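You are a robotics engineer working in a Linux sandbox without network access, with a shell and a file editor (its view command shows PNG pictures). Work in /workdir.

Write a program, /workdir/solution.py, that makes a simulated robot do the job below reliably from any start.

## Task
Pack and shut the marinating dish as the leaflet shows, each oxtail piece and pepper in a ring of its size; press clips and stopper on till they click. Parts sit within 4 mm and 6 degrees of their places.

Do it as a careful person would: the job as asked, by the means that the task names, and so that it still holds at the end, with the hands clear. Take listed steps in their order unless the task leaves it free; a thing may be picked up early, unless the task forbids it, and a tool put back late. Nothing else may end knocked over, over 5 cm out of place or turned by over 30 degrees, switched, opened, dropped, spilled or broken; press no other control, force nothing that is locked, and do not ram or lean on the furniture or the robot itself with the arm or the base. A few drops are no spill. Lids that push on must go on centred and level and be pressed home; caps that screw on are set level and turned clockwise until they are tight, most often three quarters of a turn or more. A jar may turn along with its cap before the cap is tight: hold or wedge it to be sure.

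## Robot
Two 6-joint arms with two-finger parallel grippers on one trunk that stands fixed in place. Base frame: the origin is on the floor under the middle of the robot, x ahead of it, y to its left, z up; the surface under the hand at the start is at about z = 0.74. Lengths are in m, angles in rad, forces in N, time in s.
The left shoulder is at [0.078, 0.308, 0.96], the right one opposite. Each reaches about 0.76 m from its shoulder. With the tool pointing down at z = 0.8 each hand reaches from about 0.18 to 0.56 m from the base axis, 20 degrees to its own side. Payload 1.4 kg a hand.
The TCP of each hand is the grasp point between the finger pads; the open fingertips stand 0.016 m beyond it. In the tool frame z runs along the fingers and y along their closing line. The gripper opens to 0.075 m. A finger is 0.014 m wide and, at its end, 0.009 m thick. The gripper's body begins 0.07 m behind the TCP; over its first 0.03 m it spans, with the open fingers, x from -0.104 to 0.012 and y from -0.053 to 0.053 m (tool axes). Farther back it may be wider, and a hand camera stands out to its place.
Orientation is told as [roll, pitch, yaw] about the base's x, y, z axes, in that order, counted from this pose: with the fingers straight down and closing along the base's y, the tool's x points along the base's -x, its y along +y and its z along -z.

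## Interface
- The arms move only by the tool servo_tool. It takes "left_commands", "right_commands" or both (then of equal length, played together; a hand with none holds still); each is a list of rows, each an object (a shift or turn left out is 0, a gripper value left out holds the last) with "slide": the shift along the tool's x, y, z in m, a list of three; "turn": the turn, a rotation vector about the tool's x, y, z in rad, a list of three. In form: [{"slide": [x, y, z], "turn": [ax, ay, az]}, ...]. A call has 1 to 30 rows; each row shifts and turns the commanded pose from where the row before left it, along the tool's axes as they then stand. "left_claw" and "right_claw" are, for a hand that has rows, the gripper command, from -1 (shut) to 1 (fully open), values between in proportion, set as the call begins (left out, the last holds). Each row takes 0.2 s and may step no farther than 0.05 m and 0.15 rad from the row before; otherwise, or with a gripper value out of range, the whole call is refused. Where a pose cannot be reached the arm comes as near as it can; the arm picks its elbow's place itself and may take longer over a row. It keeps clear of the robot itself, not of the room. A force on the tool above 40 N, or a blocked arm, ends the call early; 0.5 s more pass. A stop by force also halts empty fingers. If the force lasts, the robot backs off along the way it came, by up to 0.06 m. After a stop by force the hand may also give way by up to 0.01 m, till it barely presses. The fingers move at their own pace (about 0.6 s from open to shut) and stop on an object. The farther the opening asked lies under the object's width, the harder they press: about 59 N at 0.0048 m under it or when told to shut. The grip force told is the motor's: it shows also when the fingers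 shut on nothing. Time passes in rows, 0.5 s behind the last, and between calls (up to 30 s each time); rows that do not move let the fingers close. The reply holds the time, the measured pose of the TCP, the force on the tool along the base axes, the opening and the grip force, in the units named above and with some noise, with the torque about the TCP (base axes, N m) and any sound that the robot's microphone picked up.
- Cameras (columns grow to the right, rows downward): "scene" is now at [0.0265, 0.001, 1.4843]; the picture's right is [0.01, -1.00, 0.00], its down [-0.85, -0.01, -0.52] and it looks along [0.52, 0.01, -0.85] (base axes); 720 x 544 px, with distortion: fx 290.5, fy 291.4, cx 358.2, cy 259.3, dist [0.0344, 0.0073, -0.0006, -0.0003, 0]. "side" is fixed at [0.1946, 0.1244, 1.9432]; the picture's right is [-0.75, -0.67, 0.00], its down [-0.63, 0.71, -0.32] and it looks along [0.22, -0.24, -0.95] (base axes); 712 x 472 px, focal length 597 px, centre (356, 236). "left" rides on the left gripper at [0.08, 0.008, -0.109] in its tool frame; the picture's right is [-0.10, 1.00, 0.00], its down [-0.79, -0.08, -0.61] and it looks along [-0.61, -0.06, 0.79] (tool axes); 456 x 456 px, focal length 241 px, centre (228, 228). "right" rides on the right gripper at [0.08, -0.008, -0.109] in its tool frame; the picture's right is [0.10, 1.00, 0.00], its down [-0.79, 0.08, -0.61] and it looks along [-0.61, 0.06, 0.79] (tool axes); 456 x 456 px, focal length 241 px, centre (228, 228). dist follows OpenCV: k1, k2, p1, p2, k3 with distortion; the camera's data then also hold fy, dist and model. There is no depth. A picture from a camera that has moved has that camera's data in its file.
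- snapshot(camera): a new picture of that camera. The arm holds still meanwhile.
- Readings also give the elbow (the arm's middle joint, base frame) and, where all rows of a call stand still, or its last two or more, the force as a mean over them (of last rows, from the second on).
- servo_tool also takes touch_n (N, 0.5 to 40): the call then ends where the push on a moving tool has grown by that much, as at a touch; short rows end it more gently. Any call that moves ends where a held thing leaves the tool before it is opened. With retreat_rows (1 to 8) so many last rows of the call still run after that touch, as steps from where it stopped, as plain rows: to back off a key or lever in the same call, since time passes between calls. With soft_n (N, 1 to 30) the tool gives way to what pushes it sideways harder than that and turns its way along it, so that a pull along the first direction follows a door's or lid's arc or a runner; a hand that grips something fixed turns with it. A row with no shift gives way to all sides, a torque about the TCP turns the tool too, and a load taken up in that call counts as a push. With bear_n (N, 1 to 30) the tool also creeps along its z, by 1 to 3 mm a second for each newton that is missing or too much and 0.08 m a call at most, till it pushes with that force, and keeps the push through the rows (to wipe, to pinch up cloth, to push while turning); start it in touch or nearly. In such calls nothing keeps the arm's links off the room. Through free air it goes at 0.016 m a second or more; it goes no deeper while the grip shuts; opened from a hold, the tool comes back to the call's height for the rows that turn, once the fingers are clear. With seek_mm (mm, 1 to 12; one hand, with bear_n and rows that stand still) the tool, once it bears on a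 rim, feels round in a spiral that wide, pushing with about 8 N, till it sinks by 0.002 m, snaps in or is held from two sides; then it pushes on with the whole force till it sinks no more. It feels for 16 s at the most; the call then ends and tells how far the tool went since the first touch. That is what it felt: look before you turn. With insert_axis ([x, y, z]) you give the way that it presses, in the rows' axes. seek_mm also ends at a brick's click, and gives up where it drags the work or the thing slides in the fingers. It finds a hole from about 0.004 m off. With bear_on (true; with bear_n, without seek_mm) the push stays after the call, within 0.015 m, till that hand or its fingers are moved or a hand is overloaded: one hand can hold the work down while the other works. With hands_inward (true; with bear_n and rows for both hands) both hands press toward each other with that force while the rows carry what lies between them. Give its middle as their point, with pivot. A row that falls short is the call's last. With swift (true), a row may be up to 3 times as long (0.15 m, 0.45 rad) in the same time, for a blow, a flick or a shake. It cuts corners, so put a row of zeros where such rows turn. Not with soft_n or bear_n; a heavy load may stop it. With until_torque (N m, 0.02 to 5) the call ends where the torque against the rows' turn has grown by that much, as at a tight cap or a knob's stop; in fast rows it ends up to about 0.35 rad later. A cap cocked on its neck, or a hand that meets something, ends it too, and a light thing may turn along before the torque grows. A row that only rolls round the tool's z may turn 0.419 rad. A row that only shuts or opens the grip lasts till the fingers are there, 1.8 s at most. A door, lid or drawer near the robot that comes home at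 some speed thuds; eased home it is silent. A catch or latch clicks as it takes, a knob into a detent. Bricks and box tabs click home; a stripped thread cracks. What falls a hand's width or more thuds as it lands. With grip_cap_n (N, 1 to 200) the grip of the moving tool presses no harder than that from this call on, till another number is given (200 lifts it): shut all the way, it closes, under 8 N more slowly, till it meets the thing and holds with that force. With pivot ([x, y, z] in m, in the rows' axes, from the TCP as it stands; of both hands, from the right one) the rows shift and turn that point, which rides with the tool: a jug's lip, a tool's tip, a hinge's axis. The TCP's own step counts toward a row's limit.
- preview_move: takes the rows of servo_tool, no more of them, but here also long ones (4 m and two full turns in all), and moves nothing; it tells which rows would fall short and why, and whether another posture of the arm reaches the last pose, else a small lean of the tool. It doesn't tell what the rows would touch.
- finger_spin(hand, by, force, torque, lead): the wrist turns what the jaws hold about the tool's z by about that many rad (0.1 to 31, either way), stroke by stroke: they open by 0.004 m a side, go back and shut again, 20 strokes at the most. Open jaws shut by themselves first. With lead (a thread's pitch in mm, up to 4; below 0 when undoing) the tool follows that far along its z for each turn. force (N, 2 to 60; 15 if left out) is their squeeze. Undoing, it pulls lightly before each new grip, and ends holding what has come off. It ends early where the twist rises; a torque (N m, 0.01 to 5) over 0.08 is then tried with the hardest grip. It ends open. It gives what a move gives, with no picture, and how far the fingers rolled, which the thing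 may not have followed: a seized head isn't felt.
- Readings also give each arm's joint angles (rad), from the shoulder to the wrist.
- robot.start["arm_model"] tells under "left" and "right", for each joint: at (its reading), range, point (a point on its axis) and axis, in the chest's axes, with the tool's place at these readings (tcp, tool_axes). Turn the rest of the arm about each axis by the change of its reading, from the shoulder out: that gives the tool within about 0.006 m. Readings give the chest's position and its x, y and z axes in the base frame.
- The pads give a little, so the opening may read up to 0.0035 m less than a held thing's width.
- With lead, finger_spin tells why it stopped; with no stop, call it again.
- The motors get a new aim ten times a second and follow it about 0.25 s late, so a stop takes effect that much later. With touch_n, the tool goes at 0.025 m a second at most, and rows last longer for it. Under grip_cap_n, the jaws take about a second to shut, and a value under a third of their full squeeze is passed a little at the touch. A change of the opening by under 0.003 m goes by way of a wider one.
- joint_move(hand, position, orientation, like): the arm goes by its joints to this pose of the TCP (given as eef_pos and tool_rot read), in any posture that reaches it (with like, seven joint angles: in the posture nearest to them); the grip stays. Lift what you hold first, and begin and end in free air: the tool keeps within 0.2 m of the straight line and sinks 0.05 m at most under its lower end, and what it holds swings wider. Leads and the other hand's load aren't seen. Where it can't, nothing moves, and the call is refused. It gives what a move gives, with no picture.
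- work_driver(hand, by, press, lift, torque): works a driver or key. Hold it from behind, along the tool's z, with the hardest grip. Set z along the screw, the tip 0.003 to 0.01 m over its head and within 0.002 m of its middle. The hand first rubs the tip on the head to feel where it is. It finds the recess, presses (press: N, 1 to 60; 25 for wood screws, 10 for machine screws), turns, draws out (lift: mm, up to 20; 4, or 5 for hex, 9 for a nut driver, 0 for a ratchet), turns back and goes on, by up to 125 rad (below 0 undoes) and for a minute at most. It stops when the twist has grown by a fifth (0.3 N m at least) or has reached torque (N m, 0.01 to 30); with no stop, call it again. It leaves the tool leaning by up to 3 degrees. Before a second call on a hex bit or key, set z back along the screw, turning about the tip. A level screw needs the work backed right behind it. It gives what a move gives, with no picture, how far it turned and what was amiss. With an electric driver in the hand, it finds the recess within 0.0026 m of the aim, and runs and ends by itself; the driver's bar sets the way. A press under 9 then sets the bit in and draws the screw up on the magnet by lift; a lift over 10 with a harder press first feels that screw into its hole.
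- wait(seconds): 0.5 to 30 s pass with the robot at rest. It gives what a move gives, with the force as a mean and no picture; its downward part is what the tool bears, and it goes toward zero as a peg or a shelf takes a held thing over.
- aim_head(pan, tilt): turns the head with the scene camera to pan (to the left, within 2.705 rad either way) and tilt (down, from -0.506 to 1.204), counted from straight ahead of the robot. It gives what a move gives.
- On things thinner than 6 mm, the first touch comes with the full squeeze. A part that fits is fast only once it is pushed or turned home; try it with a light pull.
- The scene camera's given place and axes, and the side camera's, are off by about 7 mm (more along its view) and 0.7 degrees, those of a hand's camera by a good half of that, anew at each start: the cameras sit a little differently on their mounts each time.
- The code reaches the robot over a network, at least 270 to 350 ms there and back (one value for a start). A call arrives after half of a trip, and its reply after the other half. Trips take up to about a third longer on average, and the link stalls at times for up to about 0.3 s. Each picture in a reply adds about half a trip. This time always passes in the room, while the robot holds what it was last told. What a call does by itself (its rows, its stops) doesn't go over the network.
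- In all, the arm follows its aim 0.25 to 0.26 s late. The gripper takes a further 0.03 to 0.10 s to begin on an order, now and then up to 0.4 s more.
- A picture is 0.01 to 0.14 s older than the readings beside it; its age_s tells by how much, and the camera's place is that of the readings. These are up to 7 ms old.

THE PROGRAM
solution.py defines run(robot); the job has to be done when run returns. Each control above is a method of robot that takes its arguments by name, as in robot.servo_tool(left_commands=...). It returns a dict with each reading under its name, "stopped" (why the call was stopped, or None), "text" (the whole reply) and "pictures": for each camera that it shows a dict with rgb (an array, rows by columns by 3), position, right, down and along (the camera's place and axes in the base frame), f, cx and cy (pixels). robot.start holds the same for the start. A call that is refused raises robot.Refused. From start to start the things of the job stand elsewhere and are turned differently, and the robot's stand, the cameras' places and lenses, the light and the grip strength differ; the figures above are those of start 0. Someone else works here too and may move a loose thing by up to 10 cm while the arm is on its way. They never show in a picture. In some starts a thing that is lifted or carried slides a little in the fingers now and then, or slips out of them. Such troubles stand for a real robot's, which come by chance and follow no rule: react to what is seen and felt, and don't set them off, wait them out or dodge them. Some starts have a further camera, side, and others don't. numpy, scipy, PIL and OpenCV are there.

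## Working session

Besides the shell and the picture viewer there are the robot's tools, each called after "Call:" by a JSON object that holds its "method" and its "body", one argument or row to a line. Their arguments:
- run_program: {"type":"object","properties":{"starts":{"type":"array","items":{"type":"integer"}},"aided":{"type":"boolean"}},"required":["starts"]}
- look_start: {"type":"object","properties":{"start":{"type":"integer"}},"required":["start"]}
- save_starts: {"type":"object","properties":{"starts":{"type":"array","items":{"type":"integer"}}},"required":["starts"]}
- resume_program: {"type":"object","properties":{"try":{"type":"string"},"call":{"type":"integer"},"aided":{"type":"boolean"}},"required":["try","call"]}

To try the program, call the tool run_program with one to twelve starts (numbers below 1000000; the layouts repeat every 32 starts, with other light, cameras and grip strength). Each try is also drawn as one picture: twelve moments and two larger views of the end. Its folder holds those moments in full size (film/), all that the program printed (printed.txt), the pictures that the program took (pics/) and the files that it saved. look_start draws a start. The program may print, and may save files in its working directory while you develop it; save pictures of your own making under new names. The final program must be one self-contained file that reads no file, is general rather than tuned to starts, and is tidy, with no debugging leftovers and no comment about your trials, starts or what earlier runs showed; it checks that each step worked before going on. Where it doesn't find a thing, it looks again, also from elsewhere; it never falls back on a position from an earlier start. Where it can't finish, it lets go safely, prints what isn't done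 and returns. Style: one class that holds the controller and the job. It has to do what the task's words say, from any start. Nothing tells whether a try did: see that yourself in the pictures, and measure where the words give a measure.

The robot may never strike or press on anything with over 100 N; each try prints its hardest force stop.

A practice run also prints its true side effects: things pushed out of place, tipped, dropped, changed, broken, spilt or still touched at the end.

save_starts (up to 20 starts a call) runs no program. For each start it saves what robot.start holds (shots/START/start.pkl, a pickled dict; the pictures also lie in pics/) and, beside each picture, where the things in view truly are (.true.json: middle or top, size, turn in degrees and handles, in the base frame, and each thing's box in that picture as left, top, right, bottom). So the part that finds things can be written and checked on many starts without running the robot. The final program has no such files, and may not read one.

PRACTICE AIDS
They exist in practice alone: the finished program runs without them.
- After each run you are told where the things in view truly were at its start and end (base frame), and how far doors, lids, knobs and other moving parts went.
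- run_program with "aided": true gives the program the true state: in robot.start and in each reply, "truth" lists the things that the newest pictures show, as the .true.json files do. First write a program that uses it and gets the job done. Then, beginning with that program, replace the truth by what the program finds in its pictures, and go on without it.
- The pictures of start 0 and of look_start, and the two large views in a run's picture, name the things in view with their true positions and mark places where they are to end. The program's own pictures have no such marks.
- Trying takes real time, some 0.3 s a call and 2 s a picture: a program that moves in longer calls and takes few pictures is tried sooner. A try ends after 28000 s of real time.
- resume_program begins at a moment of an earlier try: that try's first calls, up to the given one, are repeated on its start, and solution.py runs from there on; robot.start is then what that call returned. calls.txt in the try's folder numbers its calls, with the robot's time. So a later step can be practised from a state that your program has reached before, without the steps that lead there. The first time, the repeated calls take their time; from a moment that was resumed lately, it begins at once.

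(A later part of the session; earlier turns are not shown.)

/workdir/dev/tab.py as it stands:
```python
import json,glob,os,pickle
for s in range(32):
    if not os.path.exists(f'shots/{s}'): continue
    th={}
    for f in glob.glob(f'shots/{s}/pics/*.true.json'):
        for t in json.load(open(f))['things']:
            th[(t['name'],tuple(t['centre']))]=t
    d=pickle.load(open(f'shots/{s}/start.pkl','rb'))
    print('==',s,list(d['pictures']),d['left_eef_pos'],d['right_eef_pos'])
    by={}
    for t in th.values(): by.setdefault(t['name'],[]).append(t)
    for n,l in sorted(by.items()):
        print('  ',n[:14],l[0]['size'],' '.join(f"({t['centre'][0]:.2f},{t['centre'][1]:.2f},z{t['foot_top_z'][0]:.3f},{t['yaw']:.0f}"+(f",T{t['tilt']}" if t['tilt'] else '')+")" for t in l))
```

```bash
cd /workdir; cat > dev/base.py <<'E'
import numpy as np, pickle, os, math
from scipy.spatial.transform import Rotation as Rot
np.set_printoptions(precision=4,suppress=True,linewidth=170)
DOWN=np.diag([-1.,1,-1])
def rx(a): c,s=math.cos(a),math.sin(a); return np.array([[1,0,0],[0,c,-s],[0,s,c]])
def ry(a): c,s=math.cos(a),math.sin(a); return np.array([[c,0,s],[0,1,0],[-s,0,c]])
def rz(a): c,s=math.cos(a),math.sin(a); return np.array([[c,-s,0],[s,c,0],[0,0,1]])
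def Rof(rpy): return rz(rpy[2])@ry(rpy[1])@rx(rpy[0])@DOWN
def rv(R): return Rot.from_matrix(R).as_rotvec()
def Rv(v): return Rot.from_rotvec(v).as_matrix()
SG={'right':1,'left':-1}
def wrap(a): return (a+np.pi)%(2*np.pi)-np.pi
LO=np.array([-2.5,-1.536,0.035,-1.536,-1.536,-2.059]);HI=np.array([2.5,2.059,3.054,1.536,1.536,2.059])
def q6(h,q):
    s=SG[h]; return np.array([s*q[0],q[1],q[3],q[4],s*(q[5]-np.pi/2),s*q[6]])
def fk(h,a,frames=False):
    p=np.array([0.06,-0.3*SG[h],0.96]);R=rz(a[0]);F=[(p,R[:,2])]
    p=p+R@[0.02,0,0];R=R@ry(a[1]);F.append((p,R[:,1]))
    p=p+R@[0,0,0.264];R=R@ry(a[2]);F.append((p,R[:,1]))
    p=p+R@[-0.06,0,0.245];R=R@ry(a[3]);F.append((p,R[:,1]))
    p=p+R@[0,0,0.074];R=R@rx(a[4]);F.append((p,R[:,0]));R=R@rz(a[5]);F.append((p,R[:,2]))
    p=p+R@[0.044,0,0.1663]
    return (p,R,F) if frames else (p,R)
L1=0.264;L2=math.hypot(0.06,0.245);B2=math.atan2(0.06,0.245)
def ik(h,p,R):
    w=p-R@[0.044,0,0.1663]-[0.06,-0.3*SG[h],0.96]
    a1=math.atan2(w[1],w[0]);M=rz(-a1)@R
    a5=math.asin(max(-1,min(1,-M[1,2])));th=math.atan2(M[0,2],M[2,2])%(2*np.pi);a6=math.atan2(M[1,0],M[1,1])
    r=math.hypot(w[0],w[1])-0.02-0.074*math.sin(th);z=w[2]-0.074*math.cos(th)
    c=(r*r+z*z-L1*L1-L2*L2)/(2*L1*L2)
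    if abs(c)>1: return None
    e=math.acos(c);a2=math.atan2(r,z)-math.atan2(L2*math.sin(e),L1+L2*c);a3=e+B2
    return np.array([a1,a2,a3,th-a2-a3,a5,a6])
def ok(h,p,R,m=0.05,e=0.25):
    a=ik(h,p,R)
    return a is not None and np.all(a>LO+m) and np.all(a<HI-m) and a[2]>B2+e
CAMP={'left':np.array([0.08,0.008,-0.109]),'right':np.array([0.08,-0.008,-0.1098])}
class Base:
    def __init__(s,robot):
        s.r=robot;s.st=dict(robot.start);s.log=[('start',{},s.strip(robot.start))]
        s.cmd={h:s.pose(h) for h in SG}
        s.truth=robot.start.get('truth')
        s.camR={};s.camP={}
        for h in SG:
            if h in robot.start['pictures']:
                pic=robot.start['pictures'][h];p,R=s.pose(h)
                s.camR[h]=R.T@np.c_[pic['right'],pic['down'],pic['along']];s.camP[h]=R.T@(pic['position']-p)
    def strip(s,r): return dict(r)
    def call(s,name,**kw):
        r=getattr(s.r,name)(**kw)
        s.st.update({k:v for k,v in r.items()})
        if r.get('truth'): s.truth=r['truth']
        s.log.append((name,kw,s.strip(r)))
        return r
    def save(s): pickle.dump(s.log,open('log.pkl','wb'))
    def pose(s,h): return np.array(s.st[h+'_eef_pos']),Rof(s.st[h+'_tool_rot'])
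    def rows(s,h,pts,step=0.04,turn=0.14):
        p,R=s.cmd[h];rows=[]
        for pt,Rt in pts:
            d=pt-p;v=rv(R.T@Rt);n=int(max(np.linalg.norm(d)/step,np.linalg.norm(v)/turn))+1
            for i in range(n):
                rows.append({'slide':(R.T@d/n).tolist(),'turn':(v/n).tolist()});R=R@Rv(v/n)
            p=pt
        return rows,(p,R)
    def go(s,h,*pts,step=0.04,hold=1,claw=None,**kw):
        rows,end=s.rows(h,[(np.array(p,float),R) for p,R in pts],step)
        rows+= [{}]*hold
        if claw is not None: kw[h+'_claw']=claw
        while rows:
            r=s.call('servo_tool',**{h+'_commands':rows[:30]},**kw);rows=rows[30:]
            if r['stopped'] or 'out of reach' in r['text']:
                print('STOP',r['stopped'],[l for l in r['text'].split('\n') if 'reach' in l]);s.cmd[h]=s.pose(h);return r
        s.cmd[h]=end
        return r
    def snap(s,h): return s.call('snapshot',camera=h)['pictures'][h]
    def view(s,h,pt,dist,R,px=(228,120)):
        ray=np.array([(px[0]-228)/241.1,(px[1]-228)/241.1,1]);ray/=np.linalg.norm(ray)
        return np.array(pt)-R@s.camR[h]@ray*dist-R@s.camP[h]
    def things(s,n): return [t for t in s.truth if n in t['name']]
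E
cat > dev/t1.py <<'E'
from base import *
for q,h,e in (([0.241, 0.576, 0.0, 1.117, 1.438, 1.569, 0.243],'right',[0.421, -0.2, 0.9702]),([-0.353, 0.661, 0.0, 1.459, 0.833, 1.499, -0.346],'right',[0.4593, -0.4502, 0.8466]),([-0.424, 0.093, 0.0, 1.752, 1.283, 1.593, -0.417],'left',[0.2878, 0.4264, 0.9738])):
    a=q6(h,q);p,R=fk(h,a);print(p-e,ik(h,p,R)-a)
for z in (0.76,0.82,0.88,0.94):
  for yaw in (0,1.0,1.57,1.9):
    out=[]
    for tilt in (-10,0,10,20,30,40,50,60):
        R=ry(-np.radians(tilt))@rz(yaw)@DOWN
        rr=[r for r in np.arange(0.05,0.8,0.005) if ok('right',np.array([0.06+r,-0.3,z]),R)]
        out.append(f'{tilt}:{rr[0]:.2f}-{rr[-1]:.3f}' if rr else '-')
    print(z,yaw,*out)
E
cd dev; python3 t1.py
```

```text
[-0.0003 -0.0001  0.0002] [-0. -0.  0. -0. -0.  0.]
[ 0.0002 -0.0001  0.0007] [-0.  0.  0. -0.  0.  0.]
[0.     0.     0.0001] [ 0. -0.  0.  0. -0.  0.]
0.76 0 -10:0.05-0.445 0:0.07-0.485 10:0.11-0.525 20:0.15-0.570 30:0.19-0.610 40:0.24-0.650 50:0.27-0.685 60:0.32-0.715
0.76 1.0 -10:0.05-0.460 0:0.08-0.505 10:0.12-0.545 20:0.17-0.585 30:0.21-0.630 40:0.25-0.665 50:0.28-0.695 60:0.09-0.720
0.76 1.57 -10:0.06-0.485 0:0.10-0.525 10:0.14-0.570 20:0.19-0.610 30:0.23-0.650 40:0.26-0.680 50:0.07-0.710 60:0.09-0.730
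0.76 1.9 -10:0.07-0.500 0:0.11-0.540 10:0.16-0.585 20:0.20-0.625 30:0.24-0.660 40:0.27-0.695 50:0.09-0.720 60:0.10-0.735
0.82 0 -10:0.05-0.430 0:0.05-0.475 10:0.05-0.515 20:0.05-0.560 30:0.14-0.605 40:0.21-0.645 50:0.26-0.685 60:0.30-0.715
0.82 1.0 -10:0.05-0.450 0:0.05-0.495 10:0.05-0.535 20:0.05-0.580 30:0.17-0.620 40:0.23-0.660 50:0.28-0.695 60:0.31-0.725
0.82 1.57 -10:0.05-0.470 0:0.05-0.520 10:0.05-0.560 20:0.13-0.605 30:0.20-0.645 40:0.06-0.680 50:0.07-0.710 60:0.09-0.735
0.82 1.9 -10:0.05-0.485 0:0.05-0.530 10:0.07-0.575 20:0.16-0.615 30:0.22-0.655 40:0.27-0.690 50:0.30-0.720 60:0.10-0.740
0.88 0 -10:0.05-0.400 0:0.05-0.455 10:0.05-0.500 20:0.05-0.545 30:0.06-0.590 40:0.10-0.635 50:0.15-0.675 60:0.26-0.710
0.88 1.0 -10:0.05-0.415 0:0.05-0.475 10:0.05-0.520 20:0.05-0.565 30:0.06-0.610 40:0.08-0.650 50:0.10-0.690 60:0.09-0.720
0.88 1.57 -10:0.05-0.435 0:0.05-0.500 10:0.05-0.545 20:0.05-0.590 30:0.05-0.630 40:0.06-0.670 50:0.07-0.705 60:0.09-0.735
0.88 1.9 -10:0.05-0.445 0:0.05-0.515 10:0.05-0.560 20:0.05-0.605 30:0.05-0.645 40:0.07-0.685 50:0.09-0.715 60:0.10-0.745
0.94 0 -10:0.05-0.340 0:0.05-0.415 10:0.05-0.475 20:0.05-0.520 30:0.05-0.565 40:0.07-0.615 50:0.12-0.655 60:0.17-0.695
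0.94 1.0 -10:0.05-0.355 0:0.05-0.435 10:0.05-0.495 20:0.06-0.540 30:0.07-0.585 40:0.10-0.630 50:0.11-0.675 60:0.13-0.710
0.94 1.57 -10:0.07-0.370 0:0.07-0.455 10:0.07-0.520 20:0.07-0.565 30:0.09-0.610 40:0.11-0.655 50:0.12-0.695 60:0.14-0.725
0.94 1.9 -10:0.09-0.380 0:0.08-0.470 10:0.08-0.535 20:0.09-0.580 30:0.10-0.625 40:0.12-0.670 50:0.13-0.705 60:0.14-0.735
```

```bash
cd /workdir; python3 dev/tab.py | sed -n '/== 21/,/== 22/p'; cat > solution.py <<'E'
import sys; sys.path.insert(0,'/workdir/dev')
from base import *
def run(robot):
    b=Base(robot); T=list(b.truth)
    def th(n): return [t for t in T if n in t['name']]
    def look(h,pt,dist,pitch,yaw,name,px=(228,110),zmin=0.83):
        R=rz(yaw)@ry(pitch)@DOWN
        p=b.view(h,pt,dist,R,px)
        if not ok(h,p,R) or p[2]<zmin: print('skip',name,pitch,yaw,p); return
        p0,R0=b.cmd[h]
        mid=[]
        if np.linalg.norm(p-p0)>0.08 and min(p[2],p0[2])<0.86: mid=[(np.r_[p0[:2],max(p0[2],0.86)],R0),(np.r_[p[:2],max(p[2],0.86)],R)]
        b.go(h,*mid,(p,R),hold=2); b.snap(h); print(len(b.log)-1,name,pitch,yaw,p)
    b.go('left',((0.3,0.35,0.95),DOWN))
    b.go('right',((0.25,-0.4,0.95),DOWN))
    c=np.array(th('rack')[0]['centre']);c[2]=0.75
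    for d,pi,ya in ((0.22,0.3,0),(0.18,0,0),(0.2,-0.5,0),(0.2,-0.8,0),(0.2,-0.6,-1.3),(0.2,0,-1.5),(0.2,-0.6,0.9)):
        look('left',c,d,pi,ya,'rack',zmin=0.81)
    for t in th('oxtail')[:1]+th('small')[:1]:
        for d,pi,ya in ((0.17,0.1,0),(0.18,-0.7,0)):
            look('left',t['centre'],d,pi,ya,t['name'],zmin=0.81)
    b.go('left',((0.3,0.4,0.95),DOWN))
    t=th('lid')[0] if th('lid')[0]['name']=='marinating lid' else th('marinating lid')[0]
    c=np.array(t['centre']);u=rz(np.radians(t['yaw']))
    for d,pi,ya in ((0.3,0.3,0),(0.16,0,0),(0.2,-0.7,0)):
        look('right',c,d,pi,ya,'lid',zmin=0.8)
    for sg in (1,-1):
        e=c+u@[sg*0.14,0,-0.007]
        for d,pi,ya in ((0.16,0.1,0),(0.16,0.1,sg*-1.1),(0.17,-0.8,0.4),(0.17,-0.8,-0.6)):
            look('right',e,d,pi,ya,'lidtab',zmin=0.78)
    t=th('dish')[0];c=np.array(t['centre']);u=rz(np.radians(t['yaw']))
    for d,pi,ya in ((0.3,0.3,0),(0.22,-0.5,0)):
        look('right',c,d,pi,ya,'dish')
    e=c+u@[0.14,0,0.03]
    for d,pi,ya in ((0.16,0.1,0),(0.16,0.1,1.5),(0.17,-0.8,1.5),(0.17,-0.8,0.3)):
        look('right',e,d,pi,ya,'lug',zmin=0.82)
    for t in th('clip')+th('stopper')+th('pepper')[:1]:
        for d,pi,ya in ((0.16,0.0,0),(0.17,-0.7,0),(0.17,-0.9,0.4)):
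            look('right',t['centre'],d,pi,ya,t['name'],zmin=0.785)
    b.go('right',((0.3,-0.3,0.93),DOWN))
    b.snap('scene')
    b.save()
E
```

```text
== 21 ['scene', 'right', 'left', 'side'] [0.3274, 0.2142, 0.97] [0.3219, -0.0884, 0.969]
   large curried  [0.047, 0.056, 0.035] (0.31,0.41,z0.740,121) (0.31,0.19,z0.744,-2) (0.24,0.12,z0.744,65) (0.33,0.33,z0.740,93)
   lid clip [0.016, 0.037, 0.023] (0.50,-0.28,z0.740,31) (0.44,-0.08,z0.740,106) (0.47,-0.21,z0.740,97) (0.47,-0.16,z0.740,32)
   marinating dis [0.306, 0.164, 0.06] (0.29,-0.10,z0.740,-90)
   marinating lid [0.306, 0.164, 0.034] (0.32,-0.46,z0.740,113)
   marinating rac [0.235, 0.149, 0.042] (0.45,0.20,z0.740,-90)
   scotch bonnet  [0.031, 0.031, 0.032] (0.44,0.05,z0.740,-80) (0.50,0.04,z0.740,54)
   small curried  [0.039, 0.043, 0.035] (0.29,0.27,z0.744,-90) (0.31,0.12,z0.744,-2)
   vent stopper [0.022, 0.022, 0.025] (0.42,-0.01,z0.740,155)
== 22 ['scene', 'right', 'left', 'side'] [0.2996, 0.3933, 0.9683] [0.3175, -0.2364, 1.0051]
```

Call:
{"method": "run_program", "body": {
  "starts": [21],
  "aided": true
}}

```text
start 21: the program ran to its end; ended at 141 s after 85 calls; force stops 0; side effects: none; picture: runs/006_start21/film.png
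truly, at the start (base frame, m): marinating dish middle [0.295, -0.1, 0.77], turned -90.0 degrees; marinating rack middle [0.449, 0.2, 0.761], turned -90.0 degrees; large curried oxtail piece middle [0.311, 0.412, 0.757], turned 121.0 degrees; large curried oxtail piece middle [0.312, 0.192, 0.761], turned -2.0 degrees; large curried oxtail piece middle [0.245, 0.116, 0.761], turned 65.0 degrees; large curried oxtail piece middle [0.328, 0.333, 0.757], turned 93.0 degrees; small curried oxtail piece middle [0.291, 0.266, 0.761], turned -90.0 degrees; small curried oxtail piece middle [0.313, 0.116, 0.761], turned -2.0 degrees; scotch bonnet pepper middle [0.436, 0.047, 0.756], turned -80.0 degrees; scotch bonnet pepper middle [0.5, 0.044, 0.756], turned 54.0 degrees; marinating lid middle [0.319, -0.456, 0.757], turned 113.0 degrees; lid clip middle [0.497, -0.28, 0.751], turned 31.0 degrees; lid clip middle [0.437, -0.082, 0.751], turned 106.0 degrees; lid clip middle [0.468, -0.215, 0.751], turned 97.0 degrees; lid clip middle [0.472, -0.161, 0.751], turned 32.0 degrees; vent stopper middle [0.423, -0.005, 0.752], turned 155.0 degrees
truly, at the end (base frame, m): marinating dish middle [0.295, -0.1, 0.77], turned -90.0 degrees; marinating rack middle [0.449, 0.2, 0.761], turned -90.0 degrees; large curried oxtail piece middle [0.311, 0.412, 0.757], turned 121.0 degrees; large curried oxtail piece middle [0.312, 0.192, 0.761], turned -2.0 degrees; large curried oxtail piece middle [0.245, 0.116, 0.761], turned 65.0 degrees; large curried oxtail piece middle [0.328, 0.333, 0.757], turned 93.0 degrees; small curried oxtail piece middle [0.291, 0.266, 0.761], turned -90.0 degrees; small curried oxtail piece middle [0.313, 0.116, 0.761], turned -2.0 degrees; scotch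 bonnet pepper middle [0.436, 0.047, 0.756], turned -80.0 degrees; scotch bonnet pepper middle [0.5, 0.044, 0.756], turned 54.0 degrees; marinating lid middle [0.319, -0.456, 0.757], turned 113.0 degrees; lid clip middle [0.497, -0.28, 0.751], turned 31.0 degrees; lid clip middle [0.437, -0.082, 0.751], turned 106.0 degrees; lid clip middle [0.468, -0.215, 0.751], turned 97.0 degrees; lid clip middle [0.472, -0.161, 0.751], turned 32.0 degrees; vent stopper middle [0.423, -0.005, 0.752], turned 155.0 degrees
 0.8177]
6 rack -0.5 0 [0.4421 0.1955 0.8457]
8 rack -0.8 0 [0.4141 0.1955 0.8394]
10 rack -0.6 -1.3 [0.4402 0.2146 0.8446]
12 rack 0 -1.5 [0.4473 0.1599 0.8373]
14 rack -0.6 0.9 [0.4424 0.1843 0.8446]
16 large curried oxtail piece 0.1 0 [0.3624 0.4069 0.81  ]
18 large curried oxtail piece -0.7 0 [0.3009 0.4071 0.8371]
20 small curried oxtail piece 0.1 0 [0.3424 0.2609 0.814 ]
22 small curried oxtail piece -0.7 0 [0.2809 0.2611 0.8411]
skip lid 0.3 0 [ 0.3914 -0.4541  0.9269]
25 lid 0 0 [ 0.3661 -0.4511  0.8036]
27 lid -0.7 0 [ 0.2936 -0.452   0.8477]
29 lidtab 0.1 0 [ 0.3158 -0.3223  0.7916]
31 lidtab 0.1 -1.1 [ 0.292  -0.3708  0.7916]
STOP None ["right hand out of reach, approached as far as the arm can: row 9 (row 9: the arm would meet the robot's body; short by 0.004 m and 0.087 rad)"]
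33 lidtab -0.8 0.4 [ 0.2542 -0.3264  0.8216]
STOP None ["right hand out of reach, approached as far as the arm can: row 1 (row 1: the arm would meet the robot's body; short by 0.006 m and 0.105 rad)"]
35 lidtab -0.8 -0.6 [ 0.2595 -0.3182  0.8216]
37 lidtab 0.1 0 [ 0.4252 -0.58    0.7916]
39 lidtab 0.1 1.1 [ 0.3927 -0.5368  0.7916]
41 lidtab -0.8 0.4 [ 0.3636 -0.5841  0.8216]
43 lidtab -0.8 -0.6 [ 0.3689 -0.5759  0.8216]
skip dish 0.3 0 [ 0.3674 -0.0981  0.9399]
45 dish -0.5 0 [ 0.2752 -0.0964  0.8792]
47 lug 0.1 0 [ 0.3465 -0.2351  0.8416]
49 lug 0.1 1.5 [ 0.2938 -0.1883  0.8416]
51 lug -0.8 1.5 [ 0.2897 -0.2487  0.8716]
53 lug -0.8 0.3 [ 0.285  -0.2382  0.8716]
skip lid clip 0.0 0 [ 0.5441 -0.2751  0.7976]
55 lid clip -0.7 0 [ 0.4952 -0.2753  0.8232]
57 lid clip -0.9 0.4 [ 0.4803 -0.282   0.8214]
59 lid clip 0.0 0 [ 0.4841 -0.0771  0.7976]
61 lid clip -0.7 0 [ 0.4352 -0.0773  0.8232]
63 lid clip -0.9 0.4 [ 0.4203 -0.084   0.8214]
65 lid clip 0.0 0 [ 0.5151 -0.2101  0.7976]
67 lid clip -0.7 0 [ 0.4662 -0.2103  0.8232]
69 lid clip -0.9 0.4 [ 0.4513 -0.217   0.8214]
STOP None ["right hand out of reach, approached as far as the arm can: row 8 (row 8: the arm can't take that pose from this posture; short by 0.004 m and 0.035 rad)"]
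71 lid clip 0.0 0 [ 0.5191 -0.1561  0.7976]
73 lid clip -0.7 0 [ 0.4702 -0.1563  0.8232]
75 lid clip -0.9 0.4 [ 0.4553 -0.163   0.8214]
skip vent stopper 0.0 0 [ 0.4701 -0.0001  0.7986]
77 vent stopper -0.7 0 [ 0.4212 -0.0003  0.8242]
79 vent stopper -0.9 0.4 [ 0.4063 -0.007   0.8224]
skip scotch bonnet pepper 0.0 0 [0.4831 0.0519 0.8026]
81 scotch bonnet pepper -0.7 0 [0.4342 0.0517 0.8282]
83 scotch bonnet pepper -0.9 0.4 [0.4193 0.045  0.8264]
```

```bash
cd /workdir; cat > dev/show.py <<'E'
import sys,pickle,glob,numpy as np
from PIL import Image, ImageDraw
# show.py run cols scale crop(l,t,r,b|-) idx...
run=glob.glob(f'/workdir/runs/{sys.argv[1]}*')[0]; L=pickle.load(open(run+'/log.pkl','rb'))
cols=int(sys.argv[2]);sc=float(sys.argv[3]);crop=None if sys.argv[4]=='-' else tuple(int(v) for v in sys.argv[4].split(','))
ims=[]
for a in sys.argv[5:]:
    k=int(a);pic=list(L[k][2]['pictures'].values())[0]
    im=Image.fromarray(pic['rgb'])
    if crop: im=im.crop(crop)
    im=im.resize((int(im.width*sc),int(im.height*sc)),Image.BICUBIC)
    d=ImageDraw.Draw(im);d.rectangle((0,0,24,12),fill='black');d.text((2,0),a,fill='yellow');ims.append(im)
w=max(i.width for i in ims);h=max(i.height for i in ims);rows=(len(ims)+cols-1)//cols
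M=Image.new('RGB',(w*cols,h*rows))
for k,i in enumerate(ims): M.paste(i,((k%cols)*w,(k//cols)*h))
M.save('/workdir/dev/img/m.png')
E
head -3 runs/006_start21/printed.txt; python3 dev/show.py 006 2 1.6 0,0,456,270 4 6 8 10 12 14
```

```text
skip rack 0.3 0 [0.5148 0.1958 0.8415]
4 rack 0 0 [0.4929 0.1951 0.8177]
6 rack -0.5 0 [0.4421 0.1955 0.8457]
```

View /workdir/dev/img/m.png

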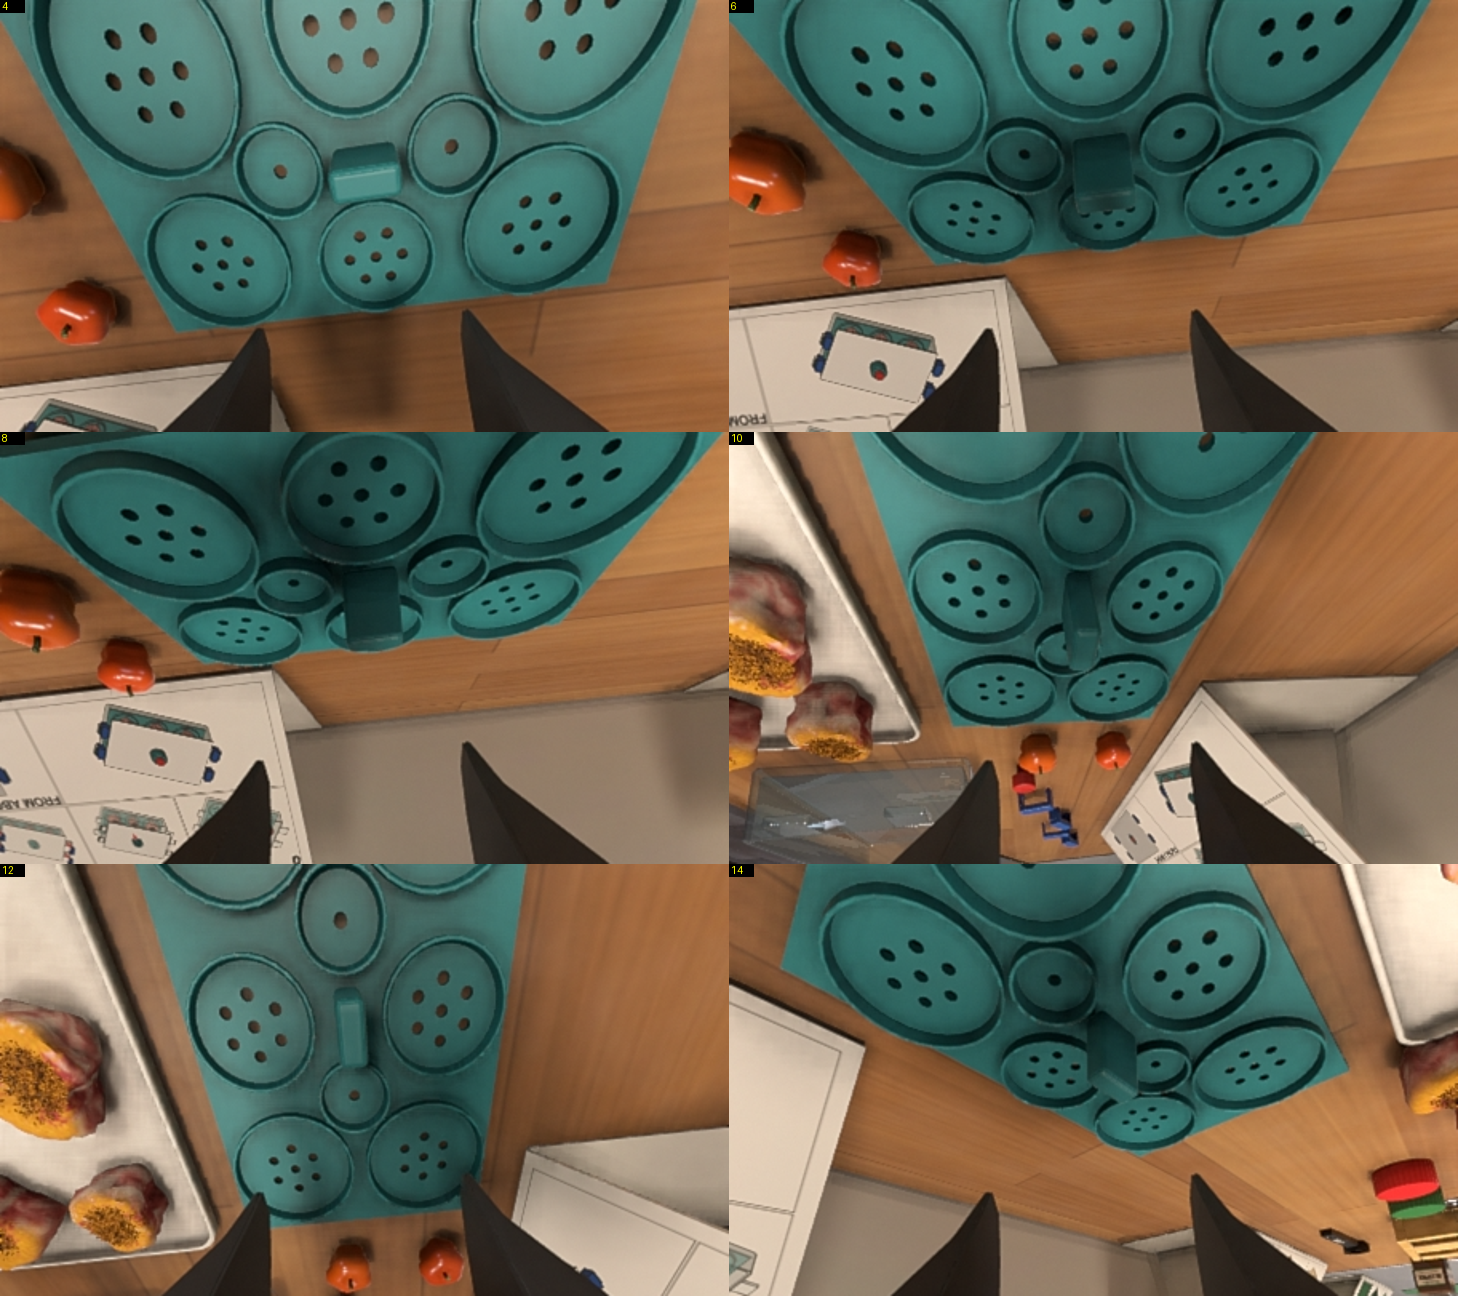

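```bash
cd /workdir; python3 dev/show.py 006 2 2.2 60,20,400,220 25 27 29 31 37 39 41 43; cp dev/img/m.png dev/img/m1.png;  python3 dev/show.py 006 4 3.6 178,60,278,160 55 57 59 61 63 65 67 69 73 77 79 83;  cp dev/img/m.png dev/img/m2.png
```

```text
(no output)
```

View /workdir/dev/img/m1.png

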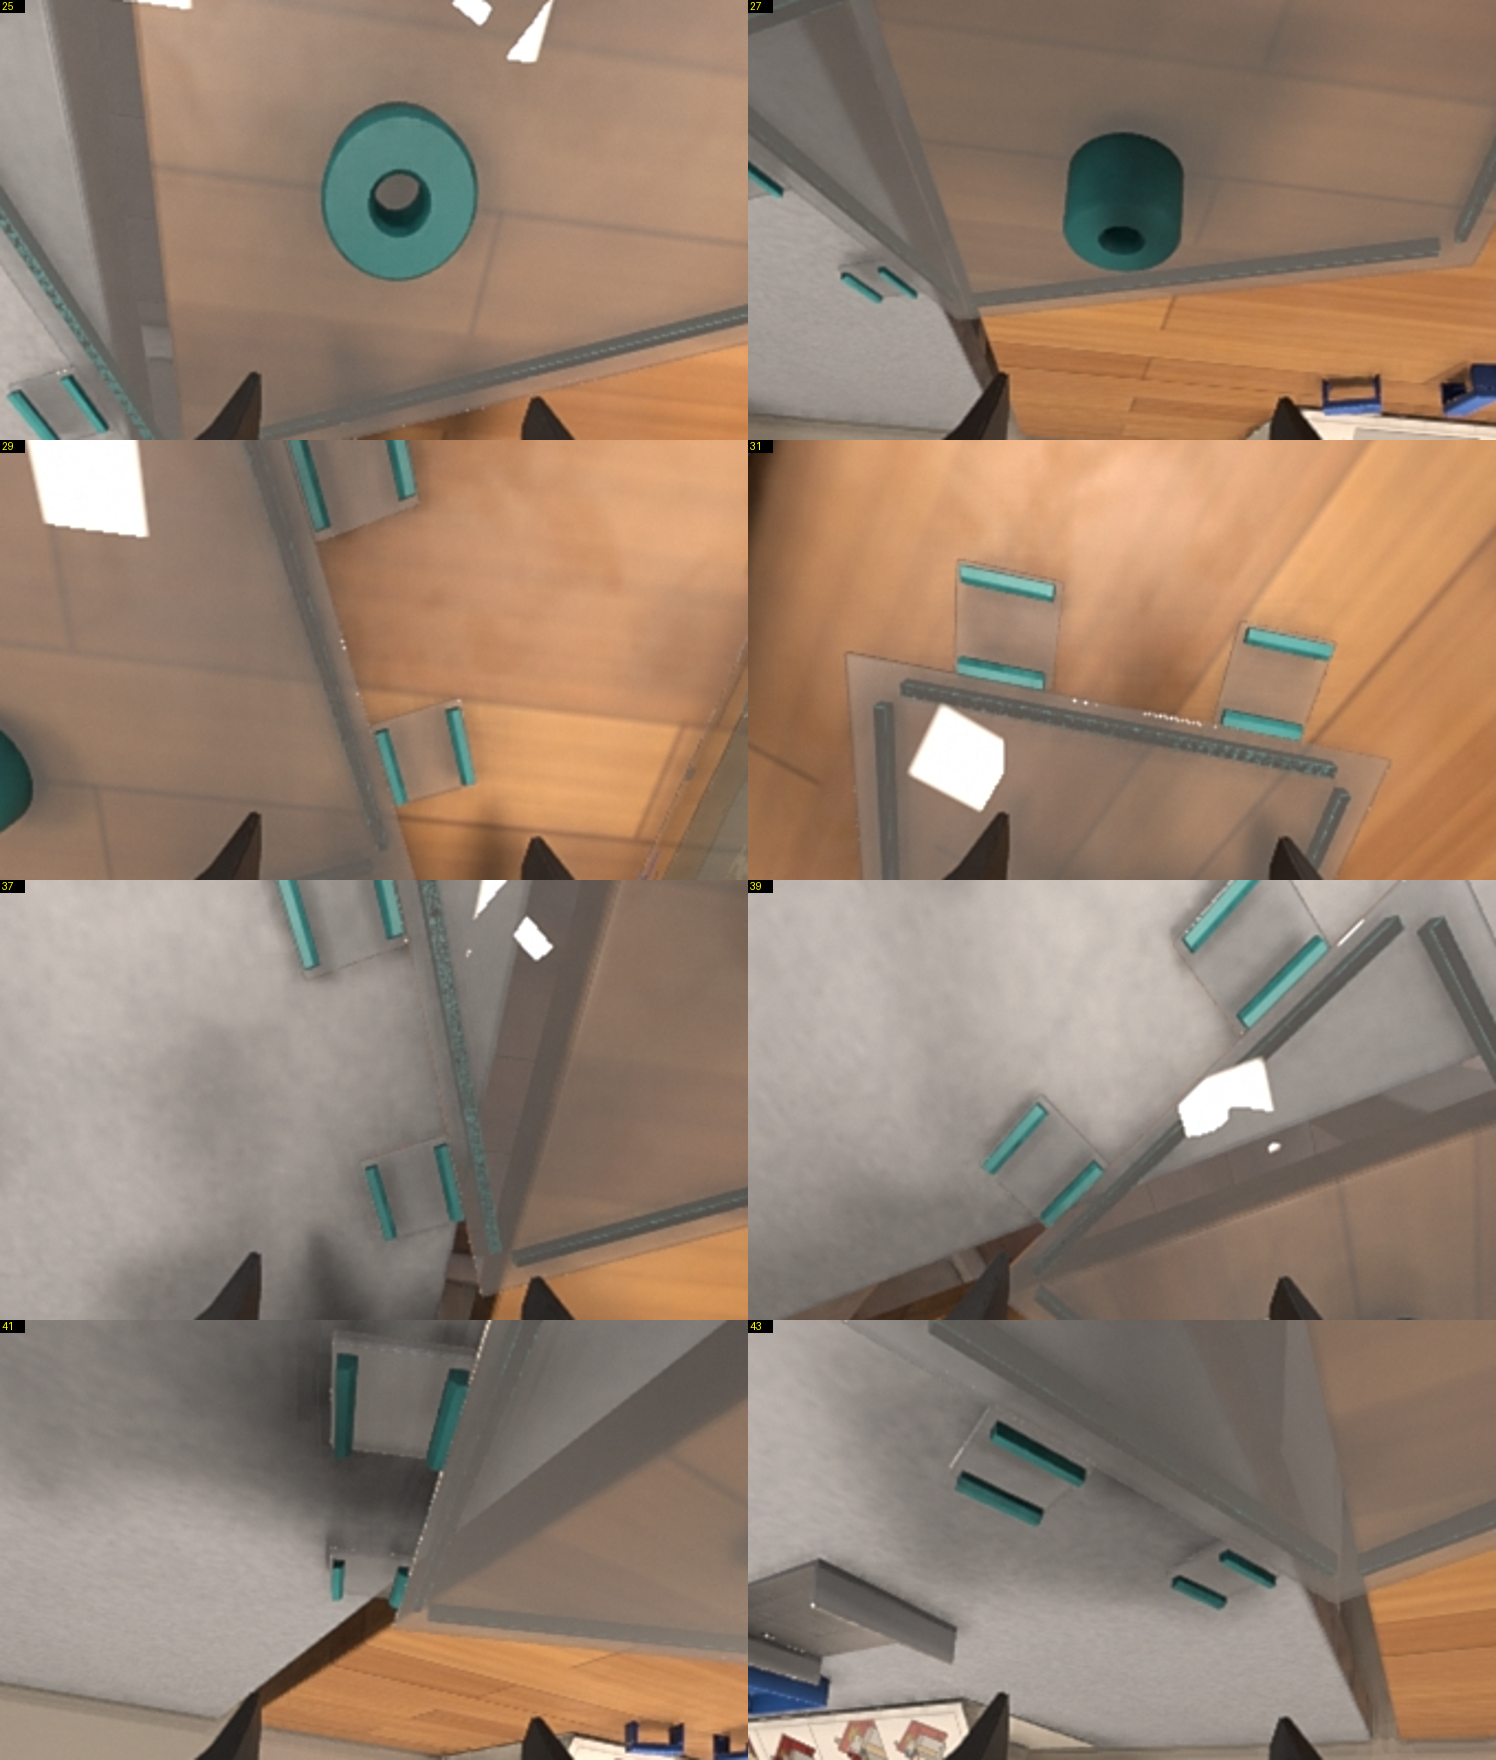

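View /workdir/dev/img/m2.png

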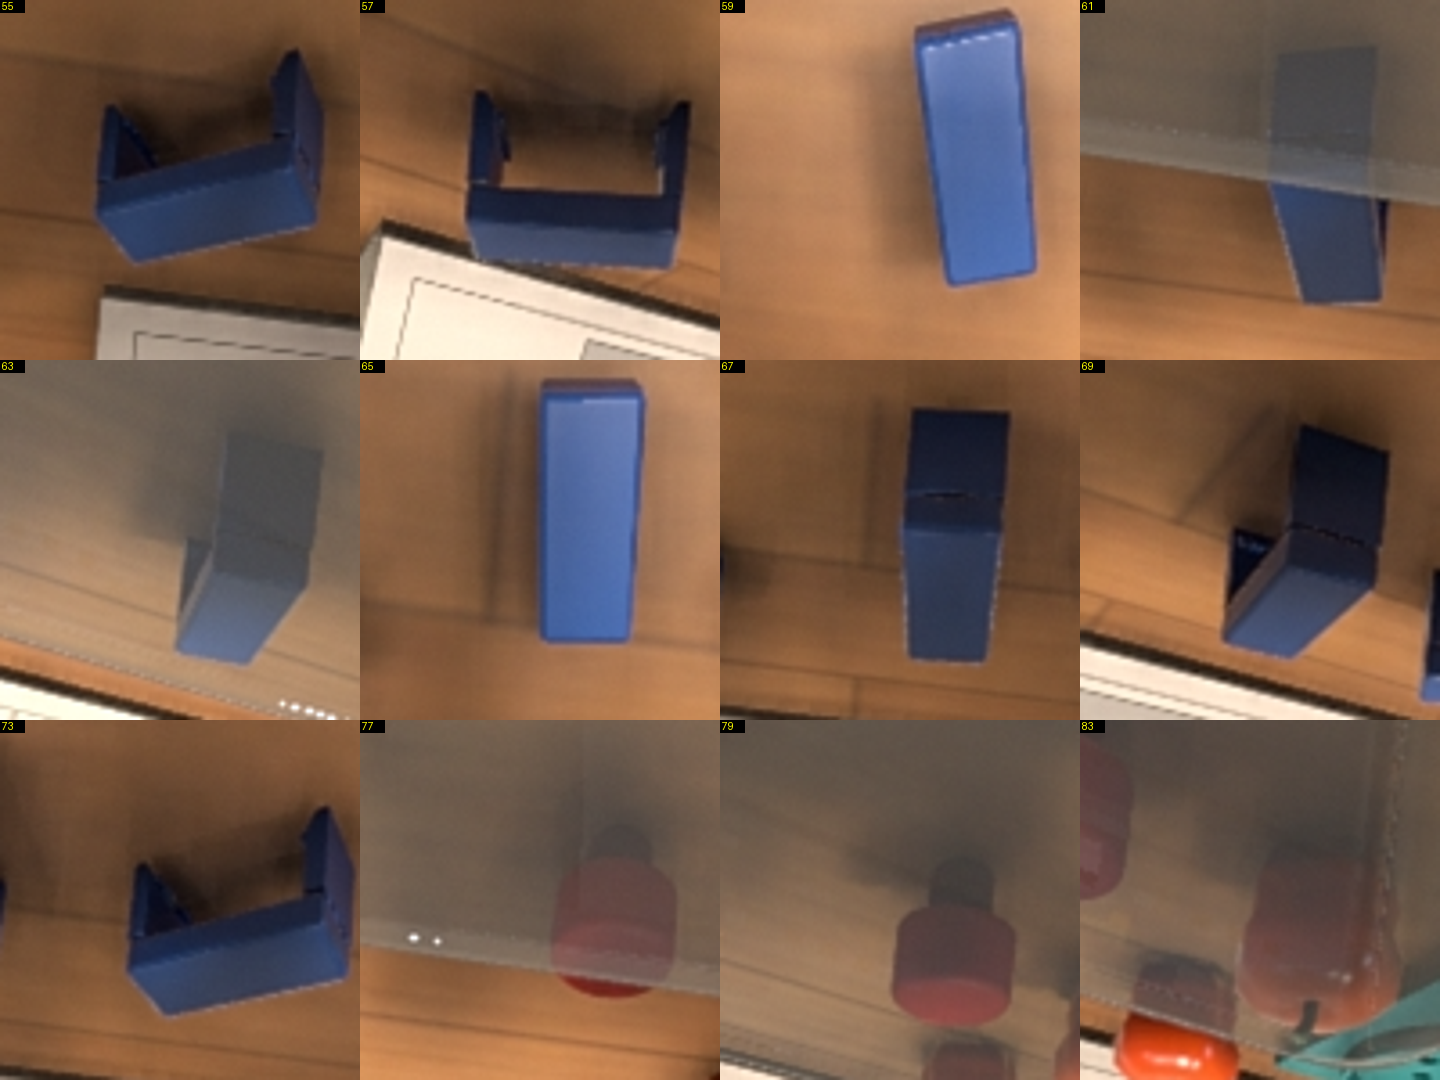

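```bash
cd /workdir; python3 dev/show.py 006 2 1.5 0,0,456,250 45 47 49 51;  cp dev/img/m.png dev/img/m1.png; python3 dev/show.py 006 4 2.6 158,40,298,180 16 18 20 22; python3 -c "
from PIL import Image
a=Image.open('dev/img/m1.png');b=Image.open('dev/img/m.png');M=Image.new('RGB',(max(a.width,b.width),a.height+b.height));M.paste(a,(0,0));M.paste(b,(0,a.height));M.save('dev/img/m.png')"
```

```text
(no output)
```

View /workdir/dev/img/m.png

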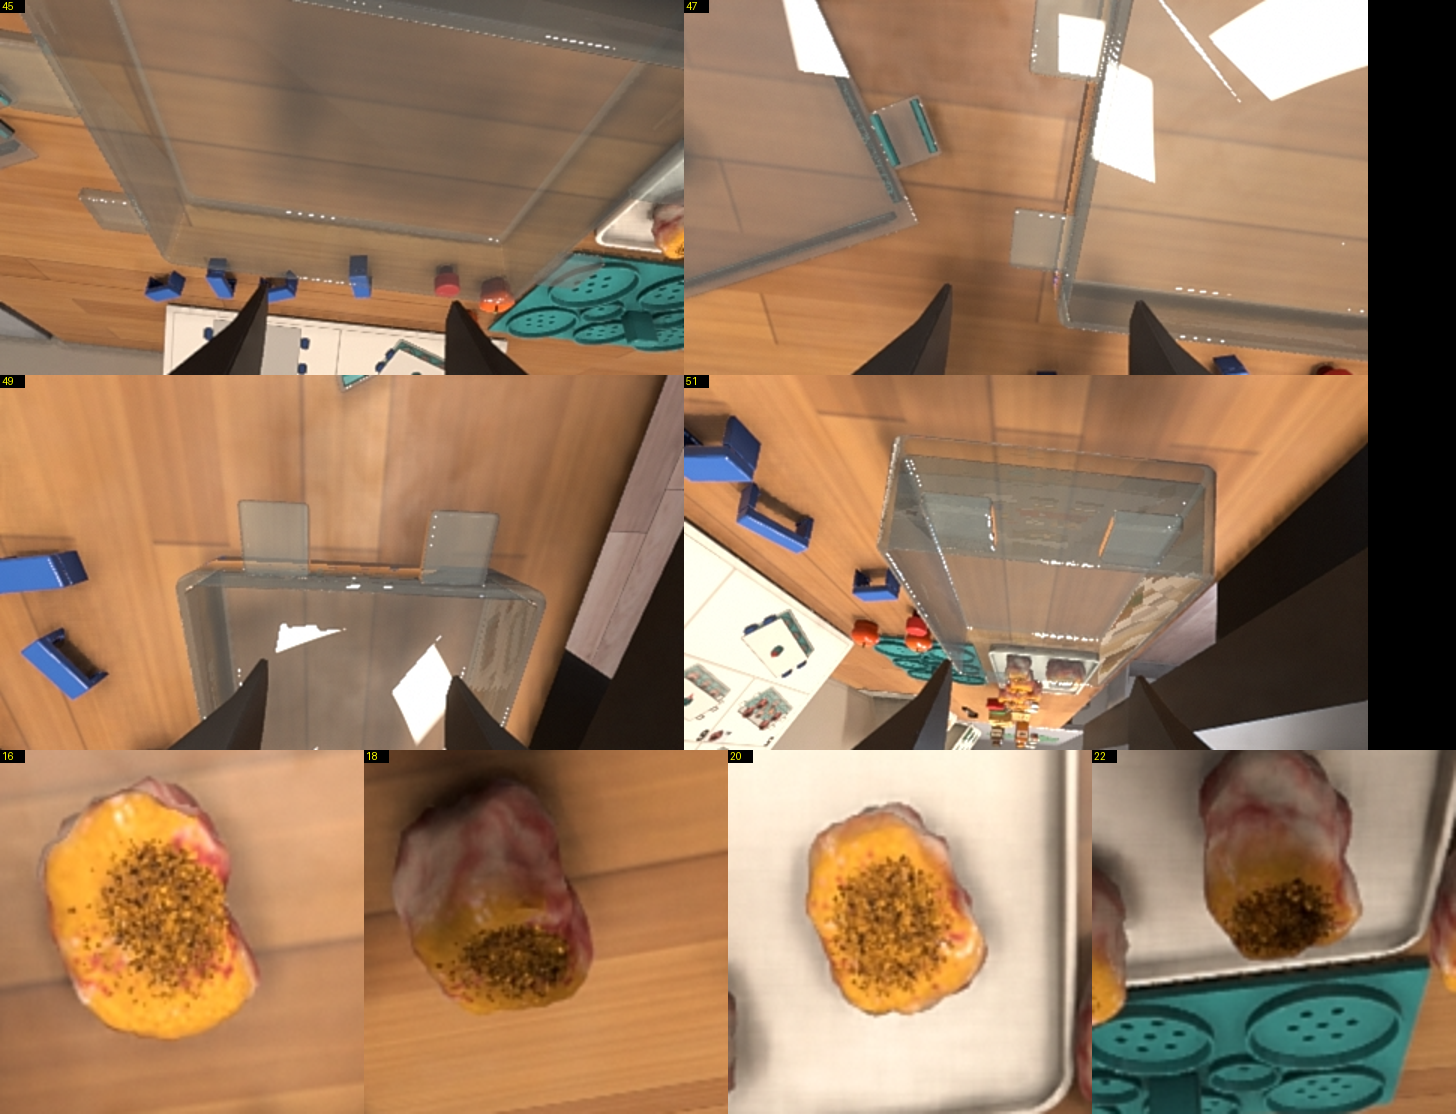

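```bash
cd /workdir/dev; cat > vis.py <<'E'
from base import *
import cv2,glob
from scipy.optimize import least_squares
def load(run):
    return pickle.load(open(glob.glob(f'/workdir/runs/{run}*')[0]+'/log.pkl','rb'))
def pic(L,k): return list(L[k][2]['pictures'].values())[0]
def cam(p): return np.array(p['position']),np.c_[p['right'],p['down'],p['along']]
def orth(R): u,_,v=np.linalg.svd(R);return u@v
def proj(c,X,f=241.1):
    Y=(np.asarray(X)-c[0])@c[1];return Y[...,:2]/Y[...,2:]*f+227.5
def back(c,uv,z,f=241.1):
    uv=np.asarray(uv,float);d=np.concatenate([(uv-227.5)/f,np.ones(uv.shape[:-1]+(1,))],-1)@c[1].T
    return c[0]+d*((z-c[0][2])/d[...,2:])
def holes(rgb):
    f=rgb.astype(np.float32)+4
    t=(f[...,1]+f[...,2])/2-f[...,0]          # tealness
    t=cv2.GaussianBlur(t,(0,0),0.6)
    bg=cv2.morphologyEx(t,cv2.MORPH_CLOSE,cv2.getStructuringElement(cv2.MORPH_ELLIPSE,(19,19)))
    d=(bg-t)/np.maximum(bg,15)
    m=((d>0.6)&(bg>15)).astype(np.uint8)
    n,lab,st,ce=cv2.connectedComponentsWithStats(m);out=[]
    for i in range(1,n):
        x,y,w,h,a=st[i]
        if a<4 or a>260 or max(w,h)>20 or a<0.5*w*h or x==0 or y==0 or x+w>=456: continue
        out.append((*ce[i],a))
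    return np.array(out)
E
cat > t2.py <<'E'
from vis import *
L=load('006')
import matplotlib; matplotlib.use('Agg')
E
python3 t2.py; cat > t2.py <<'E'
from vis import *
L=load('006')
for k in (4,12):
    p=pic(L,k);c=cam(p);H=holes(p['rgb'])
    X=back(c,H[:,:2],0.746)
    print(k);print(np.round(np.c_[H,(X[:,:2]-[0.449,0.2])*1000],1)[:45].tolist())
E
python3 t2.py
```

```text
4
[[240.9, 7.9, 118.0, -47.9, 12.7], [217.4, 11.7, 117.0, -47.6, -0.7], [194.3, 15.9, 110.0, -47.2, -14.1], [92.7, 20.4, 90.0, -51.1, -72.8], [71.0, 24.5, 81.0, -50.7, -86.2], [364.7, 27.0, 82.0, -32.4, 84.1], [341.2, 30.8, 88.0, -32.0, 70.7], [231.5, 35.6, 103.0, -36.2, 6.3], [209.4, 39.4, 99.0, -35.8, -7.0], [113.0, 44.0, 81.0, -39.5, -65.4], [91.9, 47.3, 75.0, -39.3, -78.8], [71.0, 50.8, 71.0, -38.9, -92.3], [110.9, 68.1, 62.0, -27.8, -71.5], [91.0, 71.3, 58.0, -27.5, -84.8], [281.5, 91.0, 64.0, -4.1, 36.9], [143.1, 95.2, 9.0, -10.9, -55.9], [203.7, 102.6, 15.0, -2.4, -16.0], [175.2, 106.4, 54.0, -2.0, -35.9], [346.3, 123.2, 35.0, 21.2, 84.0], [328.0, 125.5, 34.0, 21.5, 71.2], [352.9, 137.1, 18.0, 31.7, 90.9], [316.9, 141.9, 27.0, 32.6, 64.7], [334.6, 139.9, 23.0, 32.5, 77.7], [241.7, 144.7, 35.0, 29.1, 8.2], [224.6, 147.0, 35.0, 29.5, -5.0], [142.2, 150.2, 25.0, 25.6, -68.4], [125.5, 152.2, 24.0, 25.8, -81.7], [341.0, 152.8, 20.0, 43.0, 84.2], [323.8, 155.0, 20.0, 43.4, 71.2], [251.1, 157.7, 29.0, 40.0, 14.8], [234.6, 159.6, 30.0, 40.3, 1.8], [218.5, 161.8, 28.0, 40.7, -11.1], [154.9, 162.7, 22.0, 36.4, -61.5], [139.0, 164.5, 18.0, 36.6, -74.6], [123.4, 166.6, 17.0, 37.1, -87.6], [244.1, 171.6, 19.0, 51.1, 8.7], [228.5, 173.5, 20.0, 51.5, -4.1], [151.9, 176.4, 17.0, 47.7, -67.3], [136.7, 178.1, 14.0, 48.0, -80.3], [60.3, 264.2, 6.0, 139.1, -196.9]]
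12
[[212.6, 35.1, 72.0, -9.6, 43.9], [276.7, 70.7, 51.0, 33.7, 23.0], [216.4, 72.7, 36.0, -8.4, 23.3], [154.4, 80.9, 57.0, -52.9, 19.9], [291.1, 79.9, 49.0, 44.4, 17.1], [261.0, 82.5, 48.0, 23.1, 16.2], [172.0, 90.1, 48.0, -41.4, 13.8], [140.9, 92.6, 46.0, -64.3, 13.0], [275.3, 91.2, 41.0, 33.8, 10.4], [289.4, 99.5, 41.0, 44.8, 4.5], [159.0, 101.3, 46.0, -52.4, 6.8], [260.5, 102.0, 44.0, 23.4, 3.6], [175.8, 109.5, 44.0, -40.8, 0.8], [274.5, 110.0, 34.0, 34.3, -2.3], [146.0, 112.0, 41.0, -63.8, -0.2], [162.8, 119.8, 37.0, -52.1, -6.2], [221.2, 143.7, 32.0, -7.6, -26.5], [264.9, 169.5, 15.0, 29.9, -50.7], [276.6, 174.9, 17.0, 40.8, -56.3], [182.0, 177.1, 20.0, -44.6, -55.3], [252.7, 177.1, 16.0, 19.3, -57.7], [195.1, 182.6, 17.0, -33.4, -61.3], [264.5, 182.3, 14.0, 30.3, -63.3], [170.8, 184.8, 13.0, -56.1, -62.6], [276.0, 187.0, 9.0, 41.4, -68.6], [184.5, 190.0, 12.0, -44.3, -68.6], [252.5, 189.5, 12.0, 19.5, -70.4], [197.3, 194.8, 12.0, -32.8, -74.1], [264.0, 194.0, 9.0, 30.6, -75.7], [291.5, 196.1, 38.0, 57.1, -79.0], [173.8, 197.0, 10.0, -55.6, -75.8], [186.8, 201.8, 11.0, -43.9, -81.6], [428.4, 306.6, 29.0, 276.8, -270.0]]Traceback (most recent call last):
  File "/workdir/dev/t2.py", line 3, in <module>
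    import matplotlib; matplotlib.use('Agg')
    ^^^^^^^^^^^^^^^^^
ModuleNotFoundError: No module named 'matplotlib'
```

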